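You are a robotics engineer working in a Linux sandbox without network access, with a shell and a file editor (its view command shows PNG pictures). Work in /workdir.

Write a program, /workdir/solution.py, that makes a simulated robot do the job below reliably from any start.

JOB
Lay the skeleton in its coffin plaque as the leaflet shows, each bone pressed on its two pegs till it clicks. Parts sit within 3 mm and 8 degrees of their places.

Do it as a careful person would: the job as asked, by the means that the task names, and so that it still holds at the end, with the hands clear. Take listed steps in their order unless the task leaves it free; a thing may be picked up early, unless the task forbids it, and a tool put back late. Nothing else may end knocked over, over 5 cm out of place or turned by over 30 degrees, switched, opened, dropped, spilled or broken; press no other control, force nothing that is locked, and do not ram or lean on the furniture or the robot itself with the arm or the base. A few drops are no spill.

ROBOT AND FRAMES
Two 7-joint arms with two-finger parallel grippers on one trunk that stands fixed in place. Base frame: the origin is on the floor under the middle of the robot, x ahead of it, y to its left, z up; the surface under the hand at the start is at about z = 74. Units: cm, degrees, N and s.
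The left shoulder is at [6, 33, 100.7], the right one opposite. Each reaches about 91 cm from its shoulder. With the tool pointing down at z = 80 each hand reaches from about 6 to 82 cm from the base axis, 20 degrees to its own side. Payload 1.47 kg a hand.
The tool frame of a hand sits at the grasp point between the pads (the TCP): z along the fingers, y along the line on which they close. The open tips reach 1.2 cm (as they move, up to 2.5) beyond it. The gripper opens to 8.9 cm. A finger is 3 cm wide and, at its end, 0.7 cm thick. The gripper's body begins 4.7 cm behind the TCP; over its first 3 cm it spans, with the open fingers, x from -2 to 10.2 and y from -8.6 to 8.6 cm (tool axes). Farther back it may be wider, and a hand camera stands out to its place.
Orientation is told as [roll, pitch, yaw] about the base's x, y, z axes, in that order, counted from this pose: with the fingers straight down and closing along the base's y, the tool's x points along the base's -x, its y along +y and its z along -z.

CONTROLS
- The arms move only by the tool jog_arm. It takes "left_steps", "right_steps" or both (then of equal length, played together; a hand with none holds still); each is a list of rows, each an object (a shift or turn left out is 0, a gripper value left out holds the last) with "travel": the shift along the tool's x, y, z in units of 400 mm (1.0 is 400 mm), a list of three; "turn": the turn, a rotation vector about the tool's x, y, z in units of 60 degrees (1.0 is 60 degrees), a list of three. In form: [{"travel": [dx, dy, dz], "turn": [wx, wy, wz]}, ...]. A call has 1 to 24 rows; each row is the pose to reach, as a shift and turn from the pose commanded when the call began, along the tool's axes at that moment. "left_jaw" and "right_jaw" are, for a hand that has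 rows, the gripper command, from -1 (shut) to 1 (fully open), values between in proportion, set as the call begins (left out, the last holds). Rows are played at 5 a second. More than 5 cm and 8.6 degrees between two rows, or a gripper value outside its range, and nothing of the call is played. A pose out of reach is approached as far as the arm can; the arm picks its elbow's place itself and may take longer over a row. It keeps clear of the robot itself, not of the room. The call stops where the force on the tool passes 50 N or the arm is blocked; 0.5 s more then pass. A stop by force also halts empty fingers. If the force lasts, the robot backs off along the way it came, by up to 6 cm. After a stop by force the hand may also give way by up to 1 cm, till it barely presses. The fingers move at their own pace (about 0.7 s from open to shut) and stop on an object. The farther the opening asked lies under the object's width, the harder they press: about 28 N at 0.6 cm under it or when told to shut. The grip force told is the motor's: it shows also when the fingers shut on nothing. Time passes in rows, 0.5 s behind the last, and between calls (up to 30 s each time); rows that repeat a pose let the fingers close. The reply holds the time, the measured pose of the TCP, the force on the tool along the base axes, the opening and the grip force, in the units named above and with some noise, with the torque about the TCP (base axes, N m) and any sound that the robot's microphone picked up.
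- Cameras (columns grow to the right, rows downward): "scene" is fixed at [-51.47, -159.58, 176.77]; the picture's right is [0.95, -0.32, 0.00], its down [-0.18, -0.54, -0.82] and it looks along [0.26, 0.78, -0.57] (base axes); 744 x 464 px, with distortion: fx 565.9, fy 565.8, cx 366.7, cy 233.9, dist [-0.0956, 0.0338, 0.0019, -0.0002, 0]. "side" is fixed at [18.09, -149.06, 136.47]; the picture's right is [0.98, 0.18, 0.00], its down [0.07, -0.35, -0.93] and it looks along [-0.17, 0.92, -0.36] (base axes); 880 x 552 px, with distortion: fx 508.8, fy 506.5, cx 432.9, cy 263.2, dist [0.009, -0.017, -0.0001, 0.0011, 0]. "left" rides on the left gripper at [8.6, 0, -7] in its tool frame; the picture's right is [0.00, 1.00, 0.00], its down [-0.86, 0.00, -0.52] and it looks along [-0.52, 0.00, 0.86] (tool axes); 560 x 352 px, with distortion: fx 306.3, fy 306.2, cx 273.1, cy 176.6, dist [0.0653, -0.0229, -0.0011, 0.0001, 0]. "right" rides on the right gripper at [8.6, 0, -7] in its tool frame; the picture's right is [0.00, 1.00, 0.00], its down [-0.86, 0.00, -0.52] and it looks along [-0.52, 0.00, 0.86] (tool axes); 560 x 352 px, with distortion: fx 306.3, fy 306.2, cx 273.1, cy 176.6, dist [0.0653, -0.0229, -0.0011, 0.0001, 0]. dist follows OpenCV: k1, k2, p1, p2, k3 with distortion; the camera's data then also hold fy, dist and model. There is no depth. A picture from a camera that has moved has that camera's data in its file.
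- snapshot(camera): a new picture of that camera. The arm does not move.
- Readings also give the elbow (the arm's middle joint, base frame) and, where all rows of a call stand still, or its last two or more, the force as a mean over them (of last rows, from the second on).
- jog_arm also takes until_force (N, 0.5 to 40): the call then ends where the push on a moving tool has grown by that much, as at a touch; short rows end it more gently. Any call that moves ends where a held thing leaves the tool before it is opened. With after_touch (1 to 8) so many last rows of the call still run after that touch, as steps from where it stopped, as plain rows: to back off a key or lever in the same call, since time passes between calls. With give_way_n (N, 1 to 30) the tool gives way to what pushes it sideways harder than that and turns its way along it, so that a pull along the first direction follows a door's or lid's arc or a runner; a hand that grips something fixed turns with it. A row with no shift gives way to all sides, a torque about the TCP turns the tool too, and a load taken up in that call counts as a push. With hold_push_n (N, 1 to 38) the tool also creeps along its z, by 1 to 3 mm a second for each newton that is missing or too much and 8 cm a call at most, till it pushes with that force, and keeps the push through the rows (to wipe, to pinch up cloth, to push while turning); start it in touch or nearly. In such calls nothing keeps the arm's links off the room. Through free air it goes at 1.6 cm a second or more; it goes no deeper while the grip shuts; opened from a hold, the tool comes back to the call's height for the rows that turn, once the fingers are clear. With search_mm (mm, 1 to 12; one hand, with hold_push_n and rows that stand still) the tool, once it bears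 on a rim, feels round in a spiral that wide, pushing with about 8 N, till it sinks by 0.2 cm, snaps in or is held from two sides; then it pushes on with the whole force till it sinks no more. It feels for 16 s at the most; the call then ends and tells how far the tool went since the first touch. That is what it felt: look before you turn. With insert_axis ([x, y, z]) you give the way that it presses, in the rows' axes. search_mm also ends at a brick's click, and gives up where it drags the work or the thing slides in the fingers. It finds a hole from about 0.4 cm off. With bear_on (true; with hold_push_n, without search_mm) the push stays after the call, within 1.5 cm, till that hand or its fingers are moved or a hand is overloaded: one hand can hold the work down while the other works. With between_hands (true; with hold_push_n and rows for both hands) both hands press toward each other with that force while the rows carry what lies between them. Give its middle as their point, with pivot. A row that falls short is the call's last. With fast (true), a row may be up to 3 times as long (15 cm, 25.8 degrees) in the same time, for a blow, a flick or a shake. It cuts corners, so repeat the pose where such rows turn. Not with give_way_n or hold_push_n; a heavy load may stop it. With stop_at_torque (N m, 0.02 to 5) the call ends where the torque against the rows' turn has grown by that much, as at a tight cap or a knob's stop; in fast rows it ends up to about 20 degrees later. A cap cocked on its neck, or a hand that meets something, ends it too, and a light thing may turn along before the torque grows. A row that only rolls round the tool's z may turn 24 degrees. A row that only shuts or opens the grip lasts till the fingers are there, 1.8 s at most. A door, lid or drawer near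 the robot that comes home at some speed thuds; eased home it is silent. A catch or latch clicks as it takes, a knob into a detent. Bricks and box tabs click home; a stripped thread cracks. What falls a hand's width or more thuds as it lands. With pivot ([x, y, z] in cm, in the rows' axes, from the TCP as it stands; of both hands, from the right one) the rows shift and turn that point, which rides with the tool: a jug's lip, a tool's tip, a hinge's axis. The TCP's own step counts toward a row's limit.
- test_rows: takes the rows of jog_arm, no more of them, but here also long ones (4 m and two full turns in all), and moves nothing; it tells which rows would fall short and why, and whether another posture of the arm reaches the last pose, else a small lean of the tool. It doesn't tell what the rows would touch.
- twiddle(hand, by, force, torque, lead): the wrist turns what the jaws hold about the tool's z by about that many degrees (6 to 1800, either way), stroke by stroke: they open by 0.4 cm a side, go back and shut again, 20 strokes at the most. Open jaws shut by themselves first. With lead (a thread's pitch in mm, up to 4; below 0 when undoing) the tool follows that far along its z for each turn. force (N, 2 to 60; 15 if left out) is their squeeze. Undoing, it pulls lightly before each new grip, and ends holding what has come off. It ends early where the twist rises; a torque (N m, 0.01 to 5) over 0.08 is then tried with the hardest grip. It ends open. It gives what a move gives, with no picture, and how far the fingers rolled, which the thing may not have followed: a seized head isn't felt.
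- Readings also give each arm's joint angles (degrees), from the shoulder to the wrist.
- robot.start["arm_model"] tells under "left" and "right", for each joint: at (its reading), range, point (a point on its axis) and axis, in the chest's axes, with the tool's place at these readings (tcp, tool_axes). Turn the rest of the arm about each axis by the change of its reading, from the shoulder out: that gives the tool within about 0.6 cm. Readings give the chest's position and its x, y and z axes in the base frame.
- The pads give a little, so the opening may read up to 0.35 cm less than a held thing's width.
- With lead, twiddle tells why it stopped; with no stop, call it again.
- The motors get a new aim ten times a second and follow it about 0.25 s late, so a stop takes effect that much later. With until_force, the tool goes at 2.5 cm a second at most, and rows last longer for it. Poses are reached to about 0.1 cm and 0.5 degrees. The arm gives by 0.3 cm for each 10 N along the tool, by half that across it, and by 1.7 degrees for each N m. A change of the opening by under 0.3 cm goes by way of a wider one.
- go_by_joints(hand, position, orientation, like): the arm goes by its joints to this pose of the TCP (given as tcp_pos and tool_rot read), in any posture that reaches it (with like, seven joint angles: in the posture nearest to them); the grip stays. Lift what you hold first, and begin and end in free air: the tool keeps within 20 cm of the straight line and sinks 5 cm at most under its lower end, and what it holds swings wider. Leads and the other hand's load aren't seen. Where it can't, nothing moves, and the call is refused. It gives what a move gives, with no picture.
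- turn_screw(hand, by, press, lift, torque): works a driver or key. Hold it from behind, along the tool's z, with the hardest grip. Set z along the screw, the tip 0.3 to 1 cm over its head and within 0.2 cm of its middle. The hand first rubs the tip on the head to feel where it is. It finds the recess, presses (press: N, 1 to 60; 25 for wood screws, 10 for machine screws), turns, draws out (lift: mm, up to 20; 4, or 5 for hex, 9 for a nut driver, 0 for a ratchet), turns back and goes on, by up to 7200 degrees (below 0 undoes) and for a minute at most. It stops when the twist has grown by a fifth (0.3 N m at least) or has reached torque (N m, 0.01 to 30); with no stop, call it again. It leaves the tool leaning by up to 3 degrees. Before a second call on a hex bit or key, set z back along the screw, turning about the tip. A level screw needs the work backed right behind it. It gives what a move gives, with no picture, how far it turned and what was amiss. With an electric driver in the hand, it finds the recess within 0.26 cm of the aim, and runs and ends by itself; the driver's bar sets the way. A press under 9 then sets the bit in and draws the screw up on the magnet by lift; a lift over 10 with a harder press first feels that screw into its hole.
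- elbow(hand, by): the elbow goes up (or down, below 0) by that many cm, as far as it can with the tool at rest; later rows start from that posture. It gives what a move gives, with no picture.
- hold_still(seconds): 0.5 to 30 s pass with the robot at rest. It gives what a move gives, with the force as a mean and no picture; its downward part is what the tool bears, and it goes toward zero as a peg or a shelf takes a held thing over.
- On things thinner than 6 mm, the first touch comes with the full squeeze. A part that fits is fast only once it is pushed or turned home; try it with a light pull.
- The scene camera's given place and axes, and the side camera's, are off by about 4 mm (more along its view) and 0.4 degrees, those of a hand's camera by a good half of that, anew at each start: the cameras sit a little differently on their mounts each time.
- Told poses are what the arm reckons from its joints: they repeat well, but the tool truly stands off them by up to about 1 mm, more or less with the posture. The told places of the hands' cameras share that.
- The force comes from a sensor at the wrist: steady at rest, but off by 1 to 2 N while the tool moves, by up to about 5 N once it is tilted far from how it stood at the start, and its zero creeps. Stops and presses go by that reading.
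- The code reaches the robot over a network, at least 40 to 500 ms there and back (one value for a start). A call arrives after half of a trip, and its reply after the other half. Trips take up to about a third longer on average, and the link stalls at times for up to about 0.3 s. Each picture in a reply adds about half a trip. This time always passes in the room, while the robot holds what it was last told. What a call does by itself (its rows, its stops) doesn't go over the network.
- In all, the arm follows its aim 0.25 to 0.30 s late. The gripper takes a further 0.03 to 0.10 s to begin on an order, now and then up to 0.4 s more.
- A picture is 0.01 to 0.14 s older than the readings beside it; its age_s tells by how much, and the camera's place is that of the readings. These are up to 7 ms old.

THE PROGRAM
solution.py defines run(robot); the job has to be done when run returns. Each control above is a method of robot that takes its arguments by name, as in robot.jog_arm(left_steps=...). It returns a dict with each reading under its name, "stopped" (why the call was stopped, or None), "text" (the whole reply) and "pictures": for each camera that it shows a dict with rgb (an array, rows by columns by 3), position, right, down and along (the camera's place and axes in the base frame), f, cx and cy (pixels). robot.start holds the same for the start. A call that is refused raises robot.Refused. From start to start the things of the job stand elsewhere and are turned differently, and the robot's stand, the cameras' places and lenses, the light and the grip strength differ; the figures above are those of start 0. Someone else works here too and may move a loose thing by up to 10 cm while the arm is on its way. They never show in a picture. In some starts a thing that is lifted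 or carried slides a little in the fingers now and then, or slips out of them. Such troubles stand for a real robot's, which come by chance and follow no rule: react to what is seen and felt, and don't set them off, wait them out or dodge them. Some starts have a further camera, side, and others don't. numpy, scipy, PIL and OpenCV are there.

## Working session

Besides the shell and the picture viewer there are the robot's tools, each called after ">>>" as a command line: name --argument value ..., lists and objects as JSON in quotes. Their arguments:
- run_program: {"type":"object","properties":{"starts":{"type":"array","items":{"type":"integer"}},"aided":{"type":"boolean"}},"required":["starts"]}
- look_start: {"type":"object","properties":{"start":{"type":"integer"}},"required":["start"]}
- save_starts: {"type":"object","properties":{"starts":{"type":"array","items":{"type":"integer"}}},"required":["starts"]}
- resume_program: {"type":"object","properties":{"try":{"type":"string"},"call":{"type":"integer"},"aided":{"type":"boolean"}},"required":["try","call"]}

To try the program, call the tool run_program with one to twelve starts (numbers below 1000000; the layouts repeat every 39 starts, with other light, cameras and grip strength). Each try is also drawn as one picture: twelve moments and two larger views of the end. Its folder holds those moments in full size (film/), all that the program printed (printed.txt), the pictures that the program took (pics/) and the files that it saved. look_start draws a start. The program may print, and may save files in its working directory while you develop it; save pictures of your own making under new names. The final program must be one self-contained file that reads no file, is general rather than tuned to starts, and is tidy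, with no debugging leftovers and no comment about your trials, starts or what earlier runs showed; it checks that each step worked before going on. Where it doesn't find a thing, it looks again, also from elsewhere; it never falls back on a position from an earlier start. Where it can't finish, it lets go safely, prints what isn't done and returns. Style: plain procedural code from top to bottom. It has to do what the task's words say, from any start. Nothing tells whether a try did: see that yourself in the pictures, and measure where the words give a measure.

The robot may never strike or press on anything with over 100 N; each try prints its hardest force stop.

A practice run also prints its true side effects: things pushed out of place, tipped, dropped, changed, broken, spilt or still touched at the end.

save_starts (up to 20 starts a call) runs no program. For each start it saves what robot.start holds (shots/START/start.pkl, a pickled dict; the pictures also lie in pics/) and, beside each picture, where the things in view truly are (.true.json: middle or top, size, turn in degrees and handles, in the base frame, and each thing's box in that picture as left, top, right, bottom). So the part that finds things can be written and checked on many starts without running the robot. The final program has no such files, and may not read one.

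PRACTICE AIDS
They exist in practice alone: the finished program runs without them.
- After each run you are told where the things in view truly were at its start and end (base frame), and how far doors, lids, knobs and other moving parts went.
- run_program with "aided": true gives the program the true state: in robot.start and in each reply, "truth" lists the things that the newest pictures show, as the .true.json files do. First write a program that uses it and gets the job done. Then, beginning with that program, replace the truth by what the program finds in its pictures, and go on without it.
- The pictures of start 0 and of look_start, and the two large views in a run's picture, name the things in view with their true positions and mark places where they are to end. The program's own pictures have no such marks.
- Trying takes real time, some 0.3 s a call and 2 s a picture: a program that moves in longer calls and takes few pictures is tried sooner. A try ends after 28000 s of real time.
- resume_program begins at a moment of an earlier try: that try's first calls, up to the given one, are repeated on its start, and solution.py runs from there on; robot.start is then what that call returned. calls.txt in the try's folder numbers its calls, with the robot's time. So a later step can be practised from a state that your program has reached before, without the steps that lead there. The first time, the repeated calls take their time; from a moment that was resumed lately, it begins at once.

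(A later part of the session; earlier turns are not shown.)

```bash
cd /workdir && wc -l src/*.py solution.py && cat build.py && ls
```

```text
   134 src/a_model.py
   513 src/b_vision.py
   244 src/c_motion.py
   474 src/d_task.py
   167 src/e_rescue.py
   118 src/f_run.py
    46 src/z_dev.py
  1696 solution.py
  3392 total
import sys,glob
dev=len(sys.argv)<2 or sys.argv[1]!='final'
s=''.join(open(f).read() for f in sorted(glob.glob('src/[a-y]_*.py')))
if dev: s+=open('src/z_dev.py').read()
else: s=''.join(l for l in s.splitlines(True) if not l.rstrip().endswith('# dev'))
open('solution.py','w').write(s); compile(s,'solution.py','exec'); print(len(s.splitlines()),'lines')
an1.pkl
an1.py
an1.txt
an2.py
an3.py
an4.py
ba.py
build.py
drop_test.py
dsheet.py
e1.py
e2.py
ed.py
evalb.py
evalheld.py
evalp.py
evalplan.py
evres.pkl
evres.py
evsit.py
exp.py
fix3.npy
lib0.py
m2.py
pics
plq.py
proto
pz.py
reach.py
runs
sheet.py
shots
show.py
sol_lib.py
solution.py
src
src_v1
src_v2
src_v3
start0
stats.py
tm.py
v
vis0.py
```

```bash
cd /workdir && cat src/a_model.py src/c_motion.py
```

```text
"""Lay the flat skeleton in its coffin plaque, bone by bone in the leaflet's order.

Lengths are in cm and angles in degrees. A part's own frame has x to its right and y toward the
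skeleton's head. A tool pose is [x, y, z, azimuth, lean]: the camera side of the hand faces the
azimuth, and the fingers lean that way from the vertical.
"""
from functools import lru_cache

import cv2
import numpy as np
from scipy import fft, ndimage
from scipy.optimize import least_squares
from scipy.spatial.transform import Rotation

# ------------------------------------------------------------------------------------ the kit

BONE_THICKNESS = 1.1
HOLE_RADIUS = 0.23
PLAQUE_THICKNESS = 1.2
PLAQUE_RIM = 0.45
PEG_HEIGHT = 0.8
PEG_MIDDLE = PLAQUE_THICKNESS + 0.44
PURPLE_FACE = np.array([(4.25, 13.6), (8.3, 6.1), (4.6, -13.6), (-4.6, -13.6), (-8.3, 6.1), (-4.25, 13.6)])
LEAFLET_SLOPE = 1.8


def oval(x, y, half_width, half_height):
    angles = np.linspace(0, 2 * np.pi, 48, endpoint=False)
    return list(zip(x + half_width * np.cos(angles), y + half_height * np.sin(angles)))


def long_bone(length, slit, waist):
    knob, hole = length / 2 - 0.55, length / 2 - 0.8
    reach = hole - (0.58 if slit > 0.1 else 0.6)
    return dict(face=[(0.55, [(0.4, knob)]), (0.55, [(0.4, -knob)]),
                      (0, [(0, knob), (0.62, knob), (0.62, -knob), (0, -knob)])],
                marks=[(slit, [(0, reach), (0, -reach)])],
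                holes=[(0, hole), (0, -hole)], size=(1.9, length), waist=waist, reversible=True)


# Faces and printed marks are lists of (rounding, points) and are mirrored in x. "waist" is the y at
# which the fingers bear on the bone.
BONES = {
    "ribcage": dict(
        face=[(0.15, [(0, 2.45), (1.88, 2.45), (2.26, 1.33), (2.26, -0.33), (1.72, -1.8), (0.65, -1.56), (0, -1.56)]),
              (0.15, [(0, -1.5), (0.56, -1.5), (0.46, -2.45), (0, -2.45)])],
        marks=[(0.115, stroke) for y, tip in ((1.8, 1.84), (1.0, 2.05), (0.21, 2.05), (-0.58, 1.84))
               for stroke in ([(0.5, y), (1.24, y + 0.08)], [(1.24, y + 0.08), (tip, y - 0.24)])],
        holes=[(0, 1.9), (0, -1.2)], size=(4.8, 5.2), waist=0.3, reversible=False),
    "skull": dict(
        face=[(0, oval(0, 0.37, 2.1, 1.83)), (0.3, [(0, 0), (0.95, 0), (0.95, -1.9), (0, -1.9)])],
        marks=[(0.16, [p, q]) for p, q in zip(oval(0.9, 0.3, 0.45, 0.45), np.roll(oval(0.9, 0.3, 0.45, 0.45), 1, 0))]
        + [(0, [(0, -0.42), (0.3, -1.0), (0, -1.0)]), (0.04, [(0, -1.6), (1.0, -1.6)]),
           (0.04, [(0.235, -1.3), (0.235, -1.9)]), (0.04, [(0.7, -1.3), (0.7, -1.9)])],
        holes=[(0.9, 0.3), (-0.9, 0.3)], size=(4.2, 4.4), waist=0.37, reversible=False),
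    "pelvis": dict(
        face=[(0.15, [(0, 0.65), (1.02, 0.76), (2.0, 1.22), (2.55, 0.95), (2.55, -0.08), (1.6, -0.74),
                      (0.98, -1.21), (0, -0.85)])],
        marks=[(0, oval(0.8, -0.49, 0.29, 0.4))],
        holes=[(1.8, 0.41), (-1.8, 0.41)], size=(5.4, 2.7), waist=0.35, reversible=False),
    "thigh": long_bone(5.0, 0.045, -1.15),
    "shin": long_bone(4.2, 0.15, -1.35),
    "foot": dict(
        face=[(0.7, [(0, 0.7)]), (0, [(0, 0.8), (0.69, 0.8), (1.0, -1.0), (0, -1.0)]),
              (0.35, [(0.66, -1.05)]), (0.35, [(0, -1.05)])],
        marks=[(0.035, [(0.33, -0.7), (0.33, -1.2)])],
        holes=[(0, 0.8), (0, -0.4)], size=(2.0, 2.8), waist=-0.9, reversible=False),
    "upper arm": long_bone(3.7, 0.045, -1.3),
    "forearm": long_bone(3.1, 0.15, -1.1),
    "hand": dict(
        face=[(0.4, [(0, 1.03), (0.55, 1.03), (0.55, 0), (0, 0)]), (0.22, [(0.73, 0.3), (0.9, -0.66)]),
              (0.23, [(0.38, 0), (0.46, -1.06)]), (0.23, [(0, 0), (0, -1.16)])],
        marks=[(0.035, [(0.59, -0.15), (0.68, -0.8)]), (0.035, [(0.2, -0.42), (0.23, -1.1)])],
        holes=[(0, 0.9), (0, 0.0)], size=(2.2, 2.8), waist=-0.55, reversible=False),
}

# The leaflet's steps 2 to 10: a bone and the places of its middle on the plaque.
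STEPS = [("ribcage", [(0, 5.5)]), ("skull", [(0, 10.6)]), ("pelvis", [(0, 1.29)]),
         ("thigh", [(-1.9, -2.8), (1.9, -2.8)]), ("shin", [(-1.9, -7.7), (1.9, -7.7)]),
         ("foot", [(-1.9, -11.5), (1.9, -11.5)]), ("upper arm", [(-5.3, 5.7), (5.3, 5.7)]),
         ("forearm", [(-5.3, 2.0), (5.3, 2.0)]), ("hand", [(-5.3, -1.35), (5.3, -1.35)])]
SLOTS = [(kind, place) for kind, places in STEPS for place in places]

# ---------------------------------------------------------------------------------- geometry


def wrap(angle):
    return (angle + 180) % 360 - 180


def heading(angle):
    return np.array([np.cos(np.radians(angle)), np.sin(np.radians(angle)), 0.0])


def frame_of(position, axes):
    frame = np.eye(4)
    frame[:3, :3], frame[:3, 3] = axes, position
    return frame


def flat_frame(x, y, z, yaw):
    return frame_of([x, y, z], np.column_stack([heading(yaw), heading(yaw + 90), [0, 0, 1]]))


def nudged(frame, change):
    """The frame after a shift and a turn (a rotation vector in degrees) along its own axes."""
    return frame @ frame_of(change[:3], Rotation.from_rotvec(change[3:], degrees=True).as_matrix())


def yaw_of(frame):
    return np.degrees(np.arctan2(frame[1, 0], frame[0, 0]))


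def place(frame, points):
    """Points of a frame (with two or three coordinates) in the frame that it is given in."""
    points = np.asarray(points, float)
    return points @ frame[:3, :points.shape[-1]].T + frame[:3, 3]


def height_at(relief, points):
    """The height that a map of heights holds under the points."""
    last = np.array(relief["heights"].shape[::-1]) - 1
    cells = np.clip(np.round((points[..., :2] - relief["corner"]) / relief["step"]), 0, last).astype(int)
    return relief["heights"][cells[..., 1], cells[..., 0]]


def top_face(middle):
    return nudged(middle, [0, 0, BONE_THICKNESS / 2, 0, 0, 0])


def pegs_of(slot):
    kind, middle = slot
    return np.add(BONES[kind]["holes"], middle)

# -------------------------------------------------------------------------------- the two arms

SIDE = {"left": 1, "right": -1}
CAMERA_TILT = 31.14
CAMERA_IN_TOOL = nudged(flat_frame(8.57, 0, -7.055, 90), [0, 0, 0, -CAMERA_TILT, 0, 0])
FULL_OPENING = 8.89
CARRYING_SQUEEZE, PRESSING_SQUEEZE = 0.36, 0.9
EASY_POSTURE = [-40, -30, 20, 140, 15, 65, -25]
TOOL_DOWN = np.diag([-1.0, 1.0, -1.0])
HAND_HULL = np.array([(x, y, z) for x in (7.0, 10.2) for y in (-2, 2) for z in (-5.2, -8.8)]
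                     + [(x, y, z) for x in (-3, 3) for y in (-7.5, -4, 0, 4, 7.5) for z in (-4.7, -9, -14)]
                     + [(x, y, z) for x in (-6, 6) for y in (-6, 6) for z in (-19, -25, -31)]
                     + [(x, y, z) for x in (-1.5, 1.5) for y in (-3.5, 0, 3.5) for z in (0, -2.5)])


def shoulder(hand):
    return np.array([6.0, 33.0 * SIDE[hand], 100.7])


def outward(hand, point):
    """The azimuth from the arm's shoulder to the point."""
    return np.degrees(np.arctan2(point[1] - shoulder(hand)[1], point[0] - shoulder(hand)[0]))


def tool_frame(pose):
    ahead, lean = heading(pose[3]), np.radians(pose[4])
    up = np.array([0.0, 0.0, 1.0])
    return frame_of(pose[:3], np.column_stack([ahead * np.cos(lean) + up * np.sin(lean), heading(pose[3] - 90),
                                               ahead * np.sin(lean) - up * np.cos(lean)]))


def pose_of(hand, frame):
    """The pose nearest to a tool frame, with its azimuth on the turn that the wrist can reach."""
    azimuth, centre = np.degrees(np.arctan2(frame[0, 1], -frame[1, 1])), outward(hand, frame[:3, 3])
    return np.array([*frame[:3, 3], centre + wrap(azimuth - centre), np.degrees(np.arctan2(frame[2, 0], -frame[2, 2]))])


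def pose_with(hand, tool_point, point, azimuth, lean):
    """The pose that brings a point of the tool to a point of the room."""
    frame = tool_frame([0, 0, 0, azimuth, lean])
    return pose_of(hand, frame_of(np.asarray(point) - place(frame, tool_point), frame[:3, :3]))


def raised(pose, height, back=0.0):
    return pose + [*(-back * heading(pose[3])[:2]), height, 0, 0]


def finger_corner(opening):
    """The fingers' lowest corner when they lean; their linkage carries them forward as they shut."""
    return np.array([-1.5, 0.0, np.sqrt(5.5 ** 2 - (opening / 2 - 0.9) ** 2) - 3.0])


def measured_frame(job, hand):
    turn = Rotation.from_euler("xyz", job["now"][hand + "_tool_rot"], degrees=True).as_matrix()
    return frame_of(job["now"][hand + "_tcp_pos"], turn @ TOOL_DOWN)


def measured_pose(job, hand):
    return pose_of(hand, measured_frame(job, hand))


def opening_of(job, hand):
    return job["now"][hand + "_gripper_width"]


def is_holding(job, hand):
    return opening_of(job, hand) > 0.7 and job["now"][hand + "_grip_force"] > 2.5


def can_stand(job, hand, pose, slack=0.0):
    """Whether the arm reaches the pose with the hand clear of the leaflets and the chair."""
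    frame = tool_frame(pose)
    to_wrist = place(frame, [0, 0, -24.7]) - shoulder(hand)
    along = to_wrist @ frame[:3, 2]
    stretch = np.hypot(along, np.sqrt(to_wrist @ to_wrist - along ** 2) - 7.6)
    if not 20 - 4 * slack < stretch < 63.3 + slack or abs(pose[3] - outward(hand, pose)) > 145 + 15 * slack \
            or pose[1] * SIDE[hand] < -27 - 3 * slack:
        return False
    hull = place(frame, HAND_HULL)
    heights = height_at(job["obstacles"], hull)
    return bool(np.all((heights == 0) | (hull[:, 2] > job["table"][hand] + heights + 1.0 - 1.5 * slack)))


def in_steps(poses, step):
    """The straight lines through the poses, cut into rows."""
    rows = []
    for start, end in zip(poses, poses[1:]):
        count = max(np.linalg.norm((end - start)[:3]) / step, np.linalg.norm((end - start)[3:]) / 7.5, 1)
        rows += list(np.linspace(start, end, int(np.ceil(count)) + 1)[1:])
    return rows


def play_rows(job, hand, poses, options):
    """One call of the arm through the poses. Gives why it stopped, or None."""
    start = np.linalg.inv(measured_frame(job, hand))
    rows = [{"travel": (frame[:3, 3] / 40).tolist(),
             "turn": (Rotation.from_matrix(frame[:3, :3]).as_rotvec(degrees=True) / 60).tolist()}
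            for frame in (start @ tool_frame(pose) for pose in poses)]
    try:
        job["now"] = job["robot"].jog_arm(**{hand + "_steps": rows}, **options)
    except job["robot"].Refused as refusal:
        return str(refusal)
    job["heard"] += str(job["now"].get("heard") or "")
    return job["now"]["stopped"]


def glide(job, hand, poses, opening=None, pause=0, step=4.5, until_force=None):
    """Move in straight lines through the poses. True if nothing stopped the hand.

    The move goes on after a stop for a lost thing if the fingers hold what they held before."""
    options = {} if until_force is None else {"until_force": until_force}
    if opening is not None:
        options[hand + "_jaw"] = float(np.clip(2 * opening / FULL_OPENING - 1, -1, 1))
    holding = is_holding(job, hand)
    for _ in range(3):
        path = in_steps([measured_pose(job, hand), *poses], step)
        stop = None
        for part in np.array_split(path + [path[-1]] * pause, np.ceil((len(path) + pause) / 22)):
            stop = stop or play_rows(job, hand, part, options)
        if not stop or "left the tool" not in stop or is_holding(job, hand) != holding:
            return not stop
        here = measured_pose(job, hand)
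        poses = path[int(np.argmin([np.linalg.norm(pose - here) for pose in path])):]
    return False


def set_fingers(job, hand, opening):
    glide(job, hand, [measured_pose(job, hand)], opening=opening, pause=2)


def take_hold(job, hand):
    """Shut the fingers, and ease them to a squeeze that can't shoot a slipping bone away. True if they hold one."""
    set_fingers(job, hand, 0)
    if is_holding(job, hand):
        set_fingers(job, hand, opening_of(job, hand) - CARRYING_SQUEEZE)
    return is_holding(job, hand)


def settle(job, hand, pose, tolerance):
    """Repeat the move until the fingertips stand within the tolerance of their place, seen from above."""
    tips = [0, 0, 2.0]
    for _ in range(5):
        if np.linalg.norm((place(measured_frame(job, hand), tips) - place(tool_frame(pose), tips))[:2]) < tolerance:
            return
        glide(job, hand, [pose], pause=1)


def feel_down(job, hand, pose, force):
    """Sink slowly toward the pose until the push reaches the force. True at a touch."""
    return not glide(job, hand, [pose], step=0.15, until_force=force)


def route(job, hand, start, goal):
    """Poses that lead from start to goal within reach and round the obstacles, or None."""
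    def beside(pose, inward, upward):
        aside = pose + [-np.clip(pose[0] - 42, 0, inward), 0, upward * max(job["table"][hand] + 22 - pose[2], 0), 0, 0]
        return [aside] if inward or upward else []

    ways = [(inward, upward) for inward in (0, 8, 16, 28) for upward in (0, 1)]
    for first, last in sorted(((a, b) for a in ways for b in ways), key=lambda pair: np.sum(np.multiply(pair, [1, 10]))):
        poses = beside(start, *first) + beside(goal, *last) + [goal]
        if all(can_stand(job, hand, pose, slack=0.9) for pose in in_steps([start, *poses], 2.5)):
            return poses
    return None


def rest_pose(hand):
    return np.array([40.0, 42.0 * SIDE[hand], 100.0, 0.0, 5.0])


def take_posture(job, hand, pose):
    """Go to a pose in free air with the elbow up and every joint far from its limits."""
    turn = Rotation.from_matrix(tool_frame(pose)[:3, :3] @ TOOL_DOWN).as_euler("xyz", degrees=True)
    try:
        job["now"] = job["robot"].go_by_joints(hand=hand, position=pose[:3].tolist(), orientation=turn.tolist(),
                                               like=EASY_POSTURE)
    except job["robot"].Refused:
        return False
    return not job["now"]["stopped"]


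def is_at(job, hand, pose):
    error = measured_pose(job, hand) - pose
    return np.linalg.norm(error[:3]) < 0.6 and np.linalg.norm(error[3:]) < 2.5


def is_twisted(job, hand):
    return np.abs(job["now"][hand + "_joint angles"])[[0, 2, 4]].max() > 155


def park(job, hand):
    """Lift the hand off the work and take it to its own side, or with a bone no farther than over the table."""
    here = measured_pose(job, hand)
    above = raised(here, max(job["table"][hand] + 7.5 - here[2], 0))
    rest = rest_pose(hand) - [0, 32 * SIDE[hand] * is_holding(job, hand), 0, 0, 0]
    high = np.array([min(here[0], 55), here[1], rest[2], here[3], here[4]])
    glide(job, hand, [above] + (route(job, hand, above, rest) or [high, rest]))
    take_posture(job, hand, rest)
    job["working"] = hand if is_holding(job, hand) else None


def travel(job, hand, goal, opening=None):
    """Go to a pose over the table, after the other arm has made room. True on arrival."""
    if job["working"] not in (None, hand):
        park(job, job["working"])
    for attempt in range(3):
        job["working"] = hand
        poses = route(job, hand, measured_pose(job, hand), goal)
        holding = is_holding(job, hand)
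        if poses:
            glide(job, hand, poses, opening=opening, pause=2)
            if is_at(job, hand, goal) and not is_twisted(job, hand):
                return True
        log("travel short", hand, attempt, goal, poses is not None, measured_pose(job, hand), job["now"]["stopped"], job["now"][hand + "_joint angles"])  # dev
        if holding and not is_holding(job, hand):
            return False
        if attempt == 1 or not poses or is_twisted(job, hand):
            park(job, hand)
    return False


def carry(job, hand, goal):
    """Travel with a bone in the fingers. True if both arrive."""
    return is_holding(job, hand) and travel(job, hand, goal) and is_holding(job, hand)


def take_picture(job, hand):
    """A picture by the hand's camera, with the tool's frame at that moment."""
    view = prepare(job["robot"].snapshot(camera=hand)["pictures"][hand], job["mount"][hand])
    return dict(view, tool=view["told"] @ np.linalg.inv(CAMERA_IN_TOOL))


def look_at(job, hand, point, distance, turn=0.0, leans=(25, 35, 45, 55, 15)):
    """A picture from that distance with the point a little above its middle, or None."""
    for extra in (0, 5, 10):
        for lean in leans:
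            azimuth = outward(hand, point) + turn
            tilt = np.radians(lean - CAMERA_TILT + 6)
            ray = np.sin(tilt) * heading(azimuth) - [0, 0, np.cos(tilt)]
            pose = pose_with(hand, CAMERA_IN_TOOL[:3, 3], point - (distance + extra) * ray, azimuth, lean)
            if pose[2] > job["table"][hand] + 6.5 and can_stand(job, hand, pose):
                return take_picture(job, hand) if travel(job, hand, pose) else None
    return None
```

```bash
cd /workdir && cat src/d_task.py
```

```text
# ------------------------------------------------------------------- getting to know the table

ALL_PEGS = np.vstack([pegs_of(slot) for slot in SLOTS])


def plaque_for(job, hand):
    """The plaque's frame at the table's height as this arm reckons it."""
    return flat_frame(*job["plaque"][:2, 3], job["table"][hand], yaw_of(job["plaque"]))


def top_of_loose(job, hand):
    return job["table"][hand] + BONE_THICKNESS


def sweep(job, hand, middle, shift=0.0):
    """Pictures of the near, middle and far part of the table on the hand's side."""
    views = []
    for x, aside, lean in ((46, 15, 12), (53, 22, 27), (60, 14, 36), (66, 21, 53)):
        camera = [x + shift / 2, middle + SIDE[hand] * (aside + shift), job["table"][hand] + 30]
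        pose = pose_with(hand, CAMERA_IN_TOOL[:3, 3], camera, 3 * shift * SIDE[hand], lean)
        if travel(job, hand, pose, opening=0):
            views.append(take_picture(job, hand))
    return views


def touch_plaque(job, hand):
    """Feel how high the plaque's face lies, between the rows of pegs for the legs, and so the table."""
    plaque = plaque_for(job, hand)
    spot = place(plaque, [0, -6.0, PLAQUE_THICKNESS])
    for lean in (10, 20, 30, 40):
        for turn in (90, 270):
            pose = pose_with(hand, finger_corner(0), spot, yaw_of(plaque) + turn, lean)
            if can_stand(job, hand, raised(pose, 3)) and travel(job, hand, raised(pose, 3), opening=0):
                glide(job, hand, [raised(pose, 1.3)])
                touched = feel_down(job, hand, raised(pose, -1.2), 3)
                height = place(measured_frame(job, hand), finger_corner(0))[2]
                glide(job, hand, [raised(pose, 4)])
                return height - PLAQUE_THICKNESS if touched else None
    return None


def sight_pegs(job, hand, view):
    """Put the plaque where a picture shows its pegs. Gives the view with the pegs and their pixels, or None."""
    plaque = plaque_for(job, hand)
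    numbers, seen = find_pegs(view, plaque, ALL_PEGS, 1.2) if view else ([], [])
    if len(numbers) < 8:
        return None
    job["plaque"], errors = fit_plaque(plaque, ALL_PEGS[numbers], seen, np.ones(len(numbers)))
    pixels = project(view, place(nudged(plaque, [0, 0, PEG_MIDDLE, 0, 0, 0]), seen))
    return (view, ALL_PEGS[numbers][errors < 0.3], pixels[errors < 0.3]) if (errors < 0.3).sum() >= 8 else None


def calibrate(job, hand, views):
    """Find the error of the camera's mount, and the table's height, from the pegs and from one touch.

    False unless the pictures before and after the touch all show the plaque in one place."""
    centre = place(plaque_for(job, hand), [0, -1.5, PLAQUE_THICKNESS])
    views = views + [look_at(job, hand, centre, 20, turn, (12, 25, 35, 45)) for turn in (-55, 55)]
    sightings = list(filter(None, [sight_pegs(job, hand, view) for view in views]))
    felt = touch_plaque(job, hand) if len(sightings) >= 2 else None
    last = None if felt is None else sight_pegs(job, hand, look_at(job, hand, centre, 20, 0, (35, 45, 55, 25)))
    if last is None:
        return False
    sightings.append(last)

    def pixel_errors(unknown):
        pegs = flat_frame(unknown[6], unknown[7], unknown[8] + PEG_MIDDLE, unknown[9])
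        return [(project(view, place(pegs, which), nudged(view["told"], unknown[:6])) - pixels).ravel()
                for view, which, pixels in sightings]

    fit = least_squares(lambda unknown: np.concatenate(pixel_errors(unknown) + [unknown[:6] / 0.3, [(unknown[8] - felt) / 0.03]]),
                        [*np.zeros(6), *job["plaque"][:2, 3], felt, yaw_of(job["plaque"])], loss="soft_l1")
    worst = max(np.abs(errors).mean() for errors in pixel_errors(fit.x))
    log("calibrate", hand, [len(s[1]) for s in sightings], fit.x, "felt", felt, "res", [np.abs(errors).mean() for errors in pixel_errors(fit.x)])  # dev
    if worst > 0.9 or np.abs(fit.x[:6]).max() > 1.5 or abs(fit.x[8] - felt) > 0.25:
        return False
    job["mount"][hand], job["table"][hand] = fit.x[:6], fit.x[8]
    job["plaque"] = flat_frame(*fit.x[6:])
    return True


def locate_plaque(job, hand):
    """Look from above whether the plaque still lies where it did, and note its new place if not."""
    for distance, turn in ((34, 0), (42, 25), (42, -25)):
        view = look_at(job, hand, job["plaque"][:3, 3], distance, turn)
        plaque = find_plaque([view], job["table"][hand]) if view else None
        if plaque is not None:
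            log("plaque", plaque[:2, 3], yaw_of(plaque), "was", job["plaque"][:2, 3], yaw_of(job["plaque"]))  # dev
            if np.abs(place(plaque, PURPLE_FACE) - place(plaque_for(job, hand), PURPLE_FACE)).max() > 0.45:
                job["plaque"] = plaque
            return True
    return False


def note_bones(job, hand, view, centre=None, radius=None):
    """Bring the list of loose bones up to date with a picture, or with its part round the centre."""
    low, high = (MAP_LOW, MAP_HIGH) if centre is None else (centre[:2] - radius, centre[:2] + radius)
    found = []
    for bone in find_bones(view, low, high, top_of_loose(job, hand)):
        middle = bone["frame"][:3, 3]
        bone["pixel"] = pixel_size(view, middle)
        if height_at(job["obstacles"], middle) <= 4 and outside_plaque(place(np.linalg.inv(job["plaque"]), middle)) > 0.5:
            found.append(bone)
    for bone in found:
        same = [old for old in job["bones"] if covers(old, bone["frame"][:3, 3], 0.5)]
        if all(old["likeness"] < bone["likeness"] or old["kind"] == bone["kind"] and centre is not None for old in same):
            job["bones"] = [old for old in job["bones"] if not any(old is one for one in same)] + [bone]
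    return found


def forget(job, bone):
    job["bones"] = [other for other in job["bones"] if other is not bone]


def survey(job):
    """Ready both arms and their cameras, and find the plaque, the leaflets and the bones."""
    start = [prepare(job["now"]["pictures"][hand], job["mount"][hand]) for hand in SIDE]
    for hand in SIDE:
        here = measured_pose(job, hand)
        glide(job, hand, [np.array([*rest_pose(hand)[:3], *here[3:]])])
        if not take_posture(job, hand, rest_pose(hand)):
            return False
    table = job["table"]["left"]
    job["plaque"] = find_plaque(start, table)
    middle = 0.0 if job["plaque"] is None else np.clip(job["plaque"][1, 3], -10, 15)
    views = {hand: sweep(job, hand, middle) for hand in SIDE}
    job["plaque"] = find_plaque(views["left"] + views["right"], table)
    if job["plaque"] is None:
        views = {hand: sweep(job, hand, middle, -4) for hand in SIDE}
        job["plaque"] = find_plaque(views["left"] + views["right"], table)
    if job["plaque"] is None:
        return False
    job["obstacles"] = map_obstacles(start + views["left"] + views["right"], table, job["plaque"])
    dev_survey(job, job["obstacles"], start + views["left"] + views["right"])  # dev
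    for hand in ("right", "left"):
        if not (calibrate(job, hand, views[hand])
                or any(locate_plaque(job, hand) and calibrate(job, hand, []) for _ in range(3))):
            return False
        for view in views[hand]:
            view["frame"] = nudged(view["told"], job["mount"][hand])
            note_bones(job, hand, view)
    parts = [bone["frame"][:2, 3] for bone in job["bones"] if bone["likeness"] > 0.85]
    job["work area"] = cv2.convexHull(np.vstack(parts + [place(job["plaque"], PURPLE_FACE)[:, :2]]).astype(np.float32))
    log("bones", [(b["kind"], round(b["likeness"], 2)) for b in job["bones"]])  # dev
    return True


def candidates(job, kind):
    """The loose bones of a kind, no more than are still to be laid."""
    wanted = sum(slot[0] == kind for slot in SLOTS) - sum(slot[0] == kind for slot in job["seated"])
    bones = sorted((bone for bone in job["bones"] if bone["kind"] == kind), key=lambda bone: -bone["likeness"])
    return [bone for bone in bones[:wanted] if bone["likeness"] > min(bones[0]["likeness"] - 0.1, 0.85)]


def search(job, kind, shift):
    """Look over the whole table again, from places shifted by so much, until a bone of the kind is seen."""
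    for hand in sorted(SIDE, key=lambda one: one != job["working"]):
        for view in sweep(job, hand, np.clip(job["plaque"][1, 3], -10, 15), shift):
            note_bones(job, hand, view)
        if candidates(job, kind):
            return


# ------------------------------------------------------------------------------ choosing a grip

TIP_CLEARANCE = 0.25
CARRY_HEIGHT = 4.8
LOOK_BACK = 4.5


def width_across(kind, turn):
    return BONES[kind]["size"][1 if 45 < turn % 180 < 135 else 0]


def grip_pose(job, hand, kind, frame, turn, lean):
    """The pose that grips the bone with this top face; at turn 0 the camera faces the bone's head end."""
    span = min(3.0, 0.85 / np.tan(np.radians(lean)))
    if 45 < turn % 180 < 135:
        corner = -0.35 * span
    elif BONES[kind]["reversible"]:
        corner = BONES[kind]["waist"] - 0.2
    else:
        corner = BONES[kind]["waist"] * np.cos(np.radians(turn)) - 0.25 * span
    azimuth = yaw_of(frame) + 90 + turn
    point = frame[:3, 3] + corner * heading(azimuth) + [0, 0, TIP_CLEARANCE - BONE_THICKNESS]
    return pose_with(hand, finger_corner(width_across(kind, turn)), point, azimuth, lean)


def finger_room(job, bone, pose, opening):
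    """How far the opened fingers stay from the plaque and from the other bones."""
    tip = finger_corner(opening)[2]
    outline = [(x, side * (opening / 2 + y), z) for side in (-1, 1) for y in (0, 0.45, 0.9)
               for x in np.linspace(-1.5, 1.5, 6) for z in (tip, tip - 1.0)]
    points = place(tool_frame(pose), outline)
    points = points[points[:, 2] < points[:, 2].min() + 1.4]
    near = [other for other in job["bones"] if other is not bone and other["likeness"] > 0.78
            and np.linalg.norm(other["frame"][:2, 3] - pose[:2]) < 10]
    return min([outside_plaque(place(np.linalg.inv(job["plaque"]), points)).min() - PLAQUE_RIM]
               + [distance_from(other, points).min() for other in near])


def picking_cost(job, hand, bone, turn, lean):
    """How awkward it is to pick the bone up in that way, or None if it can't be done."""
    pose = grip_pose(job, hand, bone["kind"], bone["frame"], turn, lean)
    if not (can_stand(job, hand, pose) and can_stand(job, hand, raised(pose, CARRY_HEIGHT))):
        return None
    room = finger_room(job, bone, pose, width_across(bone["kind"], turn) + 0.8)
    if room < 0.1:
        return None
    return (abs(lean - 10) + 0.2 * max(abs(pose[3] - outward(hand, pose)) - 100, 0) + 3 * (hand != job["working"])
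            + 20 * max(0.5 - room, 0) + 8 * job["setbacks"].count((bone["kind"], hand, turn)))


def slot_frame(job, hand, slot):
    """The top face of the bone when it sits in its slot."""
    return nudged(plaque_for(job, hand), [*slot[1], PLAQUE_THICKNESS + BONE_THICKNESS, 0, 0, 0])


def hover(pose):
    """Beside a pose on the plaque, from where the camera sees both the held bone and its pegs."""
    return raised(pose, CARRY_HEIGHT - PLAQUE_THICKNESS, LOOK_BACK)


def direct_plans(job, bone, slots):
    """All ways to take a bone straight to one of the slots."""
    kind = bone["kind"]
    plans = []
    for hand in SIDE:
        for turn in (0, 180):
            for lean in (6, 10, 14, 18, 22, 26, 30):
                cost = picking_cost(job, hand, bone, turn, lean)
                for slot in slots if cost is not None else []:
                    for end in (0, 180) if BONES[kind]["reversible"] else (turn,):
                        pose = grip_pose(job, hand, kind, slot_frame(job, hand, slot), end, lean)
                        if all(can_stand(job, hand, one) for one in (pose, raised(pose, 2), hover(pose))):
                            awkward = 0.4 * max(abs(pose[3] - outward(hand, pose)) - 80, 0) \
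                                + 0.1 * np.linalg.norm(pose[:2] - bone["frame"][:2, 3])
                            plans.append(dict(bone=bone, hand=hand, turn=turn, lean=lean, slot=slot,
                                              cost=cost + awkward + max(lean - 18, 0), flip=end - turn))
    return plans


def free_spots(job, bone):
    """Bare places among the kit's parts, the roomiest and best reached by both arms first."""
    others = [other for other in job["bones"] if other is not bone]
    spots = place(flat_frame(0, 0, 0, 0), grid((34, -30), (66, 40), 2.0).reshape(-1, 2))
    room = np.min([outside_plaque(place(np.linalg.inv(job["plaque"]), spots)) - PLAQUE_RIM]
                  + [distance_from(other, spots) for other in others], axis=0)
    inside = np.array([cv2.pointPolygonTest(job["work area"], tuple(spot[:2]), True) for spot in spots])
    cost = 6 * np.maximum(6.5 - room, 0) + 0.25 * np.linalg.norm(spots[:, :2] - [46, 0], axis=1) + 3 * np.maximum(2 - inside, 0)
    return [spots[index] for index in np.argsort(cost) if room[index] > 3.8 and inside[index] > -3]


def staging_plans(job, bone, slots):
    """Ways to move a bone to a spot, and turn it there, from which it can go straight to a slot."""
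    picks = [(picking_cost(job, hand, bone, turn + skew, lean), hand, turn, skew, lean) for hand in SIDE
             for turn in (0, 90, 180, 270) for skew in (0, -20, 20) for lean in (6, 10, 16, 22, 28, 34, 40, 46, 52)]
    picks = sorted((cost + 6 * (turn % 180 > 0) + abs(skew), hand, turn + skew, lean)
                   for cost, hand, turn, skew, lean in picks if cost is not None)
    plans = []
    for spot in free_spots(job, bone)[:60:4] if picks else []:
        for swing in (0, -50, 50, -90, 90):
            staged = dict(bone, frame=flat_frame(*spot[:2], bone["frame"][2, 3], yaw_of(job["plaque"]) + swing))
            onward = direct_plans(dict(job, bones=[other for other in job["bones"] if other is not bone]), staged, slots)
            for cost, hand, turn, lean in picks[:12] if onward else []:
                pose = grip_pose(job, hand, bone["kind"], staged["frame"], turn, lean)
                if can_stand(job, hand, pose) and can_stand(job, hand, raised(pose, CARRY_HEIGHT)):
                    total = 12 + cost + min(plan["cost"] for plan in onward) + 0.3 * max(abs(pose[3] - outward(hand, pose)) - 80, 0)
                    plans.append(dict(bone=bone, hand=hand, turn=turn, lean=lean, slot=None, staged=staged["frame"], cost=total))
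        if plans:
            break
    return plans


def choose_plan(job, bones, slots):
    plans = [plan for bone in bones for plan in direct_plans(job, bone, slots)]
    if not plans or min(plan["cost"] for plan in plans) > 30:
        plans += [plan for bone in bones for plan in staging_plans(job, bone, slots)]
    return min(plans, key=lambda plan: plan["cost"], default=None)


# ---------------------------------------------------------------------------- handling one bone

# Where to feel for the pegs, ahead and to the left of the aim, in the first and the second round.
PROBES = [[(0, 0), (-0.16, 0), (0.16, 0), (0, 0.16), (0, -0.16)],
          [(0, 0), (-0.3, 0), (0.3, 0), (-0.17, 0.17), (-0.17, -0.17), (0.17, 0.17), (0.17, -0.17)]]


def look_closely(job, plan):
    """Check from just above that the bone is still there. Gives the bone as now seen, or None."""
    hand, bone = plan["hand"], plan["bone"]
    pose = grip_pose(job, hand, bone["kind"], bone["frame"], plan["turn"], plan["lean"])
    options = [raised(pose, 5, back) for back in (4, 2) if can_stand(job, hand, raised(pose, 5, back))]
    if not travel(job, hand, (options + [raised(pose, CARRY_HEIGHT)])[0], opening=width_across(bone["kind"], plan["turn"]) + 1.2):
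        return None
    forget(job, bone)
    middle = bone["frame"][:3, 3]
    view = take_picture(job, hand)
    seen = note_bones(job, hand, view, middle, 8)
    if not any(covers(one, middle, 0.5) for one in seen):
        frame, likeness = fit_interior(view, bone["kind"], flat_frame(*middle[:2], top_of_loose(job, hand), yaw_of(bone["frame"])))
        log("interior only", likeness)  # dev
        if likeness > 0.75:
            seen.append(dict(kind=bone["kind"], frame=frame, likeness=likeness))
            job["bones"].append(seen[-1])
    for one in seen:
        turned = wrap(yaw_of(one["frame"]) - yaw_of(bone["frame"]))
        if BONES[one["kind"]]["reversible"] and abs(turned) > 90:
            one["frame"], turned = nudged(one["frame"], [0, 0, 0, 0, 0, 180]), wrap(turned + 180)
        if one["kind"] == bone["kind"] and np.linalg.norm(one["frame"][:2, 3] - middle[:2]) < 1.5 and abs(turned) < 12:
            log("close look", one["kind"], one["likeness"], one["frame"][:2, 3], yaw_of(one["frame"]), "was", middle[:2], "print", print_seen(view, one["kind"], one["frame"]))  # dev
            one["face up"] = bone.get("face up") or print_seen(view, one["kind"], one["frame"]) > 0.35
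            return one
    log("close look: not there", bone["kind"], middle, [(b["kind"], b["likeness"]) for b in seen])  # dev
    if not any(one["kind"] == bone["kind"] for one in seen):
        look_around(job, hand, middle)
    return None


def look_around(job, hand, point):
    view = look_at(job, hand, np.array([*point[:2], job["table"][hand]]), 28)
    if view:
        note_bones(job, hand, view, point, 18)


def pick(job, plan, bone):
    """Grip the bone and lift it. Gives its top face in the tool's frame, or None."""
    hand, kind = plan["hand"], bone["kind"]
    width = width_across(kind, plan["turn"])
    pose = grip_pose(job, hand, kind, bone["frame"], plan["turn"], plan["lean"])
    opening = width + (1.2 if finger_room(job, bone, pose, width + 1.2) > 0.3 else 0.7)
    glide(job, hand, [raised(pose, 2.0), raised(pose, 1.3)], opening=opening, pause=1)
    settle(job, hand, raised(pose, 1.3), 0.12)
    touched = feel_down(job, hand, raised(pose, -1.0), 3)
    table = place(measured_frame(job, hand), finger_corner(opening_of(job, hand)))[2]
    log("touch", touched, table)  # dev
    if not touched or abs(table - job["table"][hand]) > 0.35:
        glide(job, hand, [raised(pose, CARRY_HEIGHT)])
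        return None
    pose[2] += table + BONE_THICKNESS - bone["frame"][2, 3]
    glide(job, hand, [pose])
    forget(job, bone)
    held = None
    if take_hold(job, hand):
        view = take_picture(job, hand)
        tool = view["tool"]
        middle = place(np.linalg.inv(tool), bone["frame"][:3, 3]) * [1, 0, 1]
        guess = flat_frame(*place(tool, middle), measured_pose(job, hand)[3] - 90 - 90 * round(plan["turn"] / 90))
        frame, likeness = fit_interior(view, kind, guess)
        dev_held("gripped", job, hand, view, kind, guess, frame, likeness)  # dev
        if likeness > 0.5 or plan["slot"] is None:
            held = np.linalg.inv(tool) @ (frame if likeness > 0.5 else guess)
    if held is None:
        set_fingers(job, hand, opening)
    glide(job, hand, [raised(pose, CARRY_HEIGHT)])
    if held is None:
        look_around(job, hand, pose)
    return held


def pose_for(hand, held, frame):
    """The pose that brings the held bone's top face to the frame, as nearly as the hand can lean."""
    nearest = pose_of(hand, frame @ np.linalg.inv(held))
    return pose_with(hand, held[:3, 3], frame[:3, 3], *nearest[3:])


def lower_and_let_go(job, hand, pose):
    """Sink until the held bone or the fingers touch the table, as they should at the pose, let go and rise."""
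    if glide(job, hand, [raised(pose, 1.5)], step=0.4, until_force=4):
        feel_down(job, hand, raised(pose, -0.8), 3)
    set_fingers(job, hand, opening_of(job, hand) + 1.5)
    glide(job, hand, [raised(pose, CARRY_HEIGHT)])


def set_down(job, hand, kind, held, frame):
    """Lay the held bone on the table with its top face at the frame. True if it was carried there."""
    pose = pose_for(hand, held, frame)
    if not carry(job, hand, raised(pose, CARRY_HEIGHT)):
        return False
    lower_and_let_go(job, hand, pose)
    job["bones"].append(dict(kind=kind, frame=frame, likeness=0.9))
    return True


def track_plaque(job, hand, view, slot):
    """Correct the plaque's place by the bare pegs, above all the slot's two. False if these aren't seen."""
    pegs = np.vstack([pegs_of(slot)] + [pegs_of(other) for other in SLOTS if other != slot and other not in job["seated"]])
    plaque = plaque_for(job, hand)
    numbers, seen = find_pegs(view, plaque, pegs, 0.6)
    if not {0, 1} <= set(numbers):
        log("pegs not seen", numbers)  # dev
        return False
    weights = 1 / (1 + np.linalg.norm(pegs[numbers] - slot[1], axis=1) / 4)
    plaque, errors = fit_plaque(plaque, pegs[numbers], seen, weights)
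    log("pegs", len(numbers), errors[:2], np.median(errors), plaque[:2, 3], yaw_of(plaque))  # dev
    if errors[:2].max() > 0.15 or np.median(errors * weights) > 0.1:
        return False
    job["plaque"] = plaque
    return True


def press_home(job, hand, pose, probes):
    """Feel for the pegs round the pose with light touches, and press where the bone sinks on them.

    True at the click. The place of the click corrects the hand's aim for the bones that follow."""
    axes = np.array([heading(pose[3]), heading(pose[3] + 90)])
    glide(job, hand, [raised(pose, 2.4)], opening=opening_of(job, hand) - PRESSING_SQUEEZE)
    job["heard"] = ""
    for probe in probes:
        aim = pose + [*(job["aim"][hand] + probe) @ axes, 0, 0]
        glide(job, hand, [raised(aim, 1.25)], pause=2)
        settle(job, hand, raised(aim, 1.25), 0.06)
        if not is_holding(job, hand):
            return False
        glide(job, hand, [raised(aim, 0.3)], step=0.08, until_force=3)
        here = measured_pose(job, hand)
        log("probe", probe, axes @ (here - pose)[:3], here[2] - pose[2], job["now"]["stopped"] is not None, job["heard"])  # dev
        sunk = here[2] < pose[2] + 0.5
        if sunk and "snap" not in job["heard"]:
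            feel_down(job, hand, raised(here, -1.1), 8)
            log("pressed", measured_pose(job, hand) - pose, job["now"][hand + "_force"], job["heard"], opening_of(job, hand), "aim", job["aim"][hand])  # dev
        if "snap" in job["heard"]:
            job["aim"][hand] += 0.4 * (axes @ (measured_pose(job, hand) - pose)[:3] - job["aim"][hand])
            return True
        glide(job, hand, [raised(here, pose[2] + 1.3 - here[2])])
        if sunk:
            break
    return False


def seat(job, plan, held):
    """Press the held bone on its pegs and let go of it. True once it has clicked home."""
    hand, slot, kind = plan["hand"], plan["slot"], plan["bone"]["kind"]
    flip = [0, 0, 0, 0, 0, plan["flip"]]
    pressings = 0
    for _ in range(5):
        pose = pose_for(hand, held, nudged(slot_frame(job, hand, slot), flip))
        if not carry(job, hand, hover(pose)):
            log("LOST", job["now"]["stopped"])  # dev
            return False
        view = take_picture(job, hand)
        expected = view["tool"] @ held
        frame, likeness = fit_interior(view, kind, expected)
        dev_held("hover", job, hand, view, kind, expected, frame, likeness)  # dev
        if likeness < 0.55 or np.linalg.norm((frame - expected)[:3, 3]) > 0.08:
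            log("SLID")  # dev
            return False
        held = np.linalg.inv(view["tool"]) @ frame
        if not track_plaque(job, hand, view, slot):
            locate_plaque(job, hand)
            continue
        pose = pose_for(hand, held, nudged(slot_frame(job, hand, slot), flip))
        if press_home(job, hand, pose, PROBES[pressings]):
            set_fingers(job, hand, BONES[kind]["size"][0] + 0.8)
            glide(job, hand, [raised(measured_pose(job, hand), CARRY_HEIGHT - PLAQUE_THICKNESS), hover(pose)], pause=1)
            return True
        glide(job, hand, [raised(pose, CARRY_HEIGHT - PLAQUE_THICKNESS)])
        pressings += 1
        if pressings == len(PROBES):
            break
    return False


def put_back(job, hand, kind, held):
    """Lay a bone that is still in the fingers on a bare spot, to grip it anew. True if that was done."""
    here = measured_pose(job, hand)
    glide(job, hand, [raised(here, 1.0)])
    for spot in free_spots(job, None):
        frame = flat_frame(*spot[:2], top_of_loose(job, hand), yaw_of(tool_frame(here) @ held))
        if all(can_stand(job, hand, raised(pose_for(hand, held, frame), height)) for height in (0, CARRY_HEIGHT)):
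            return set_down(job, hand, kind, held, frame)
    return False
```

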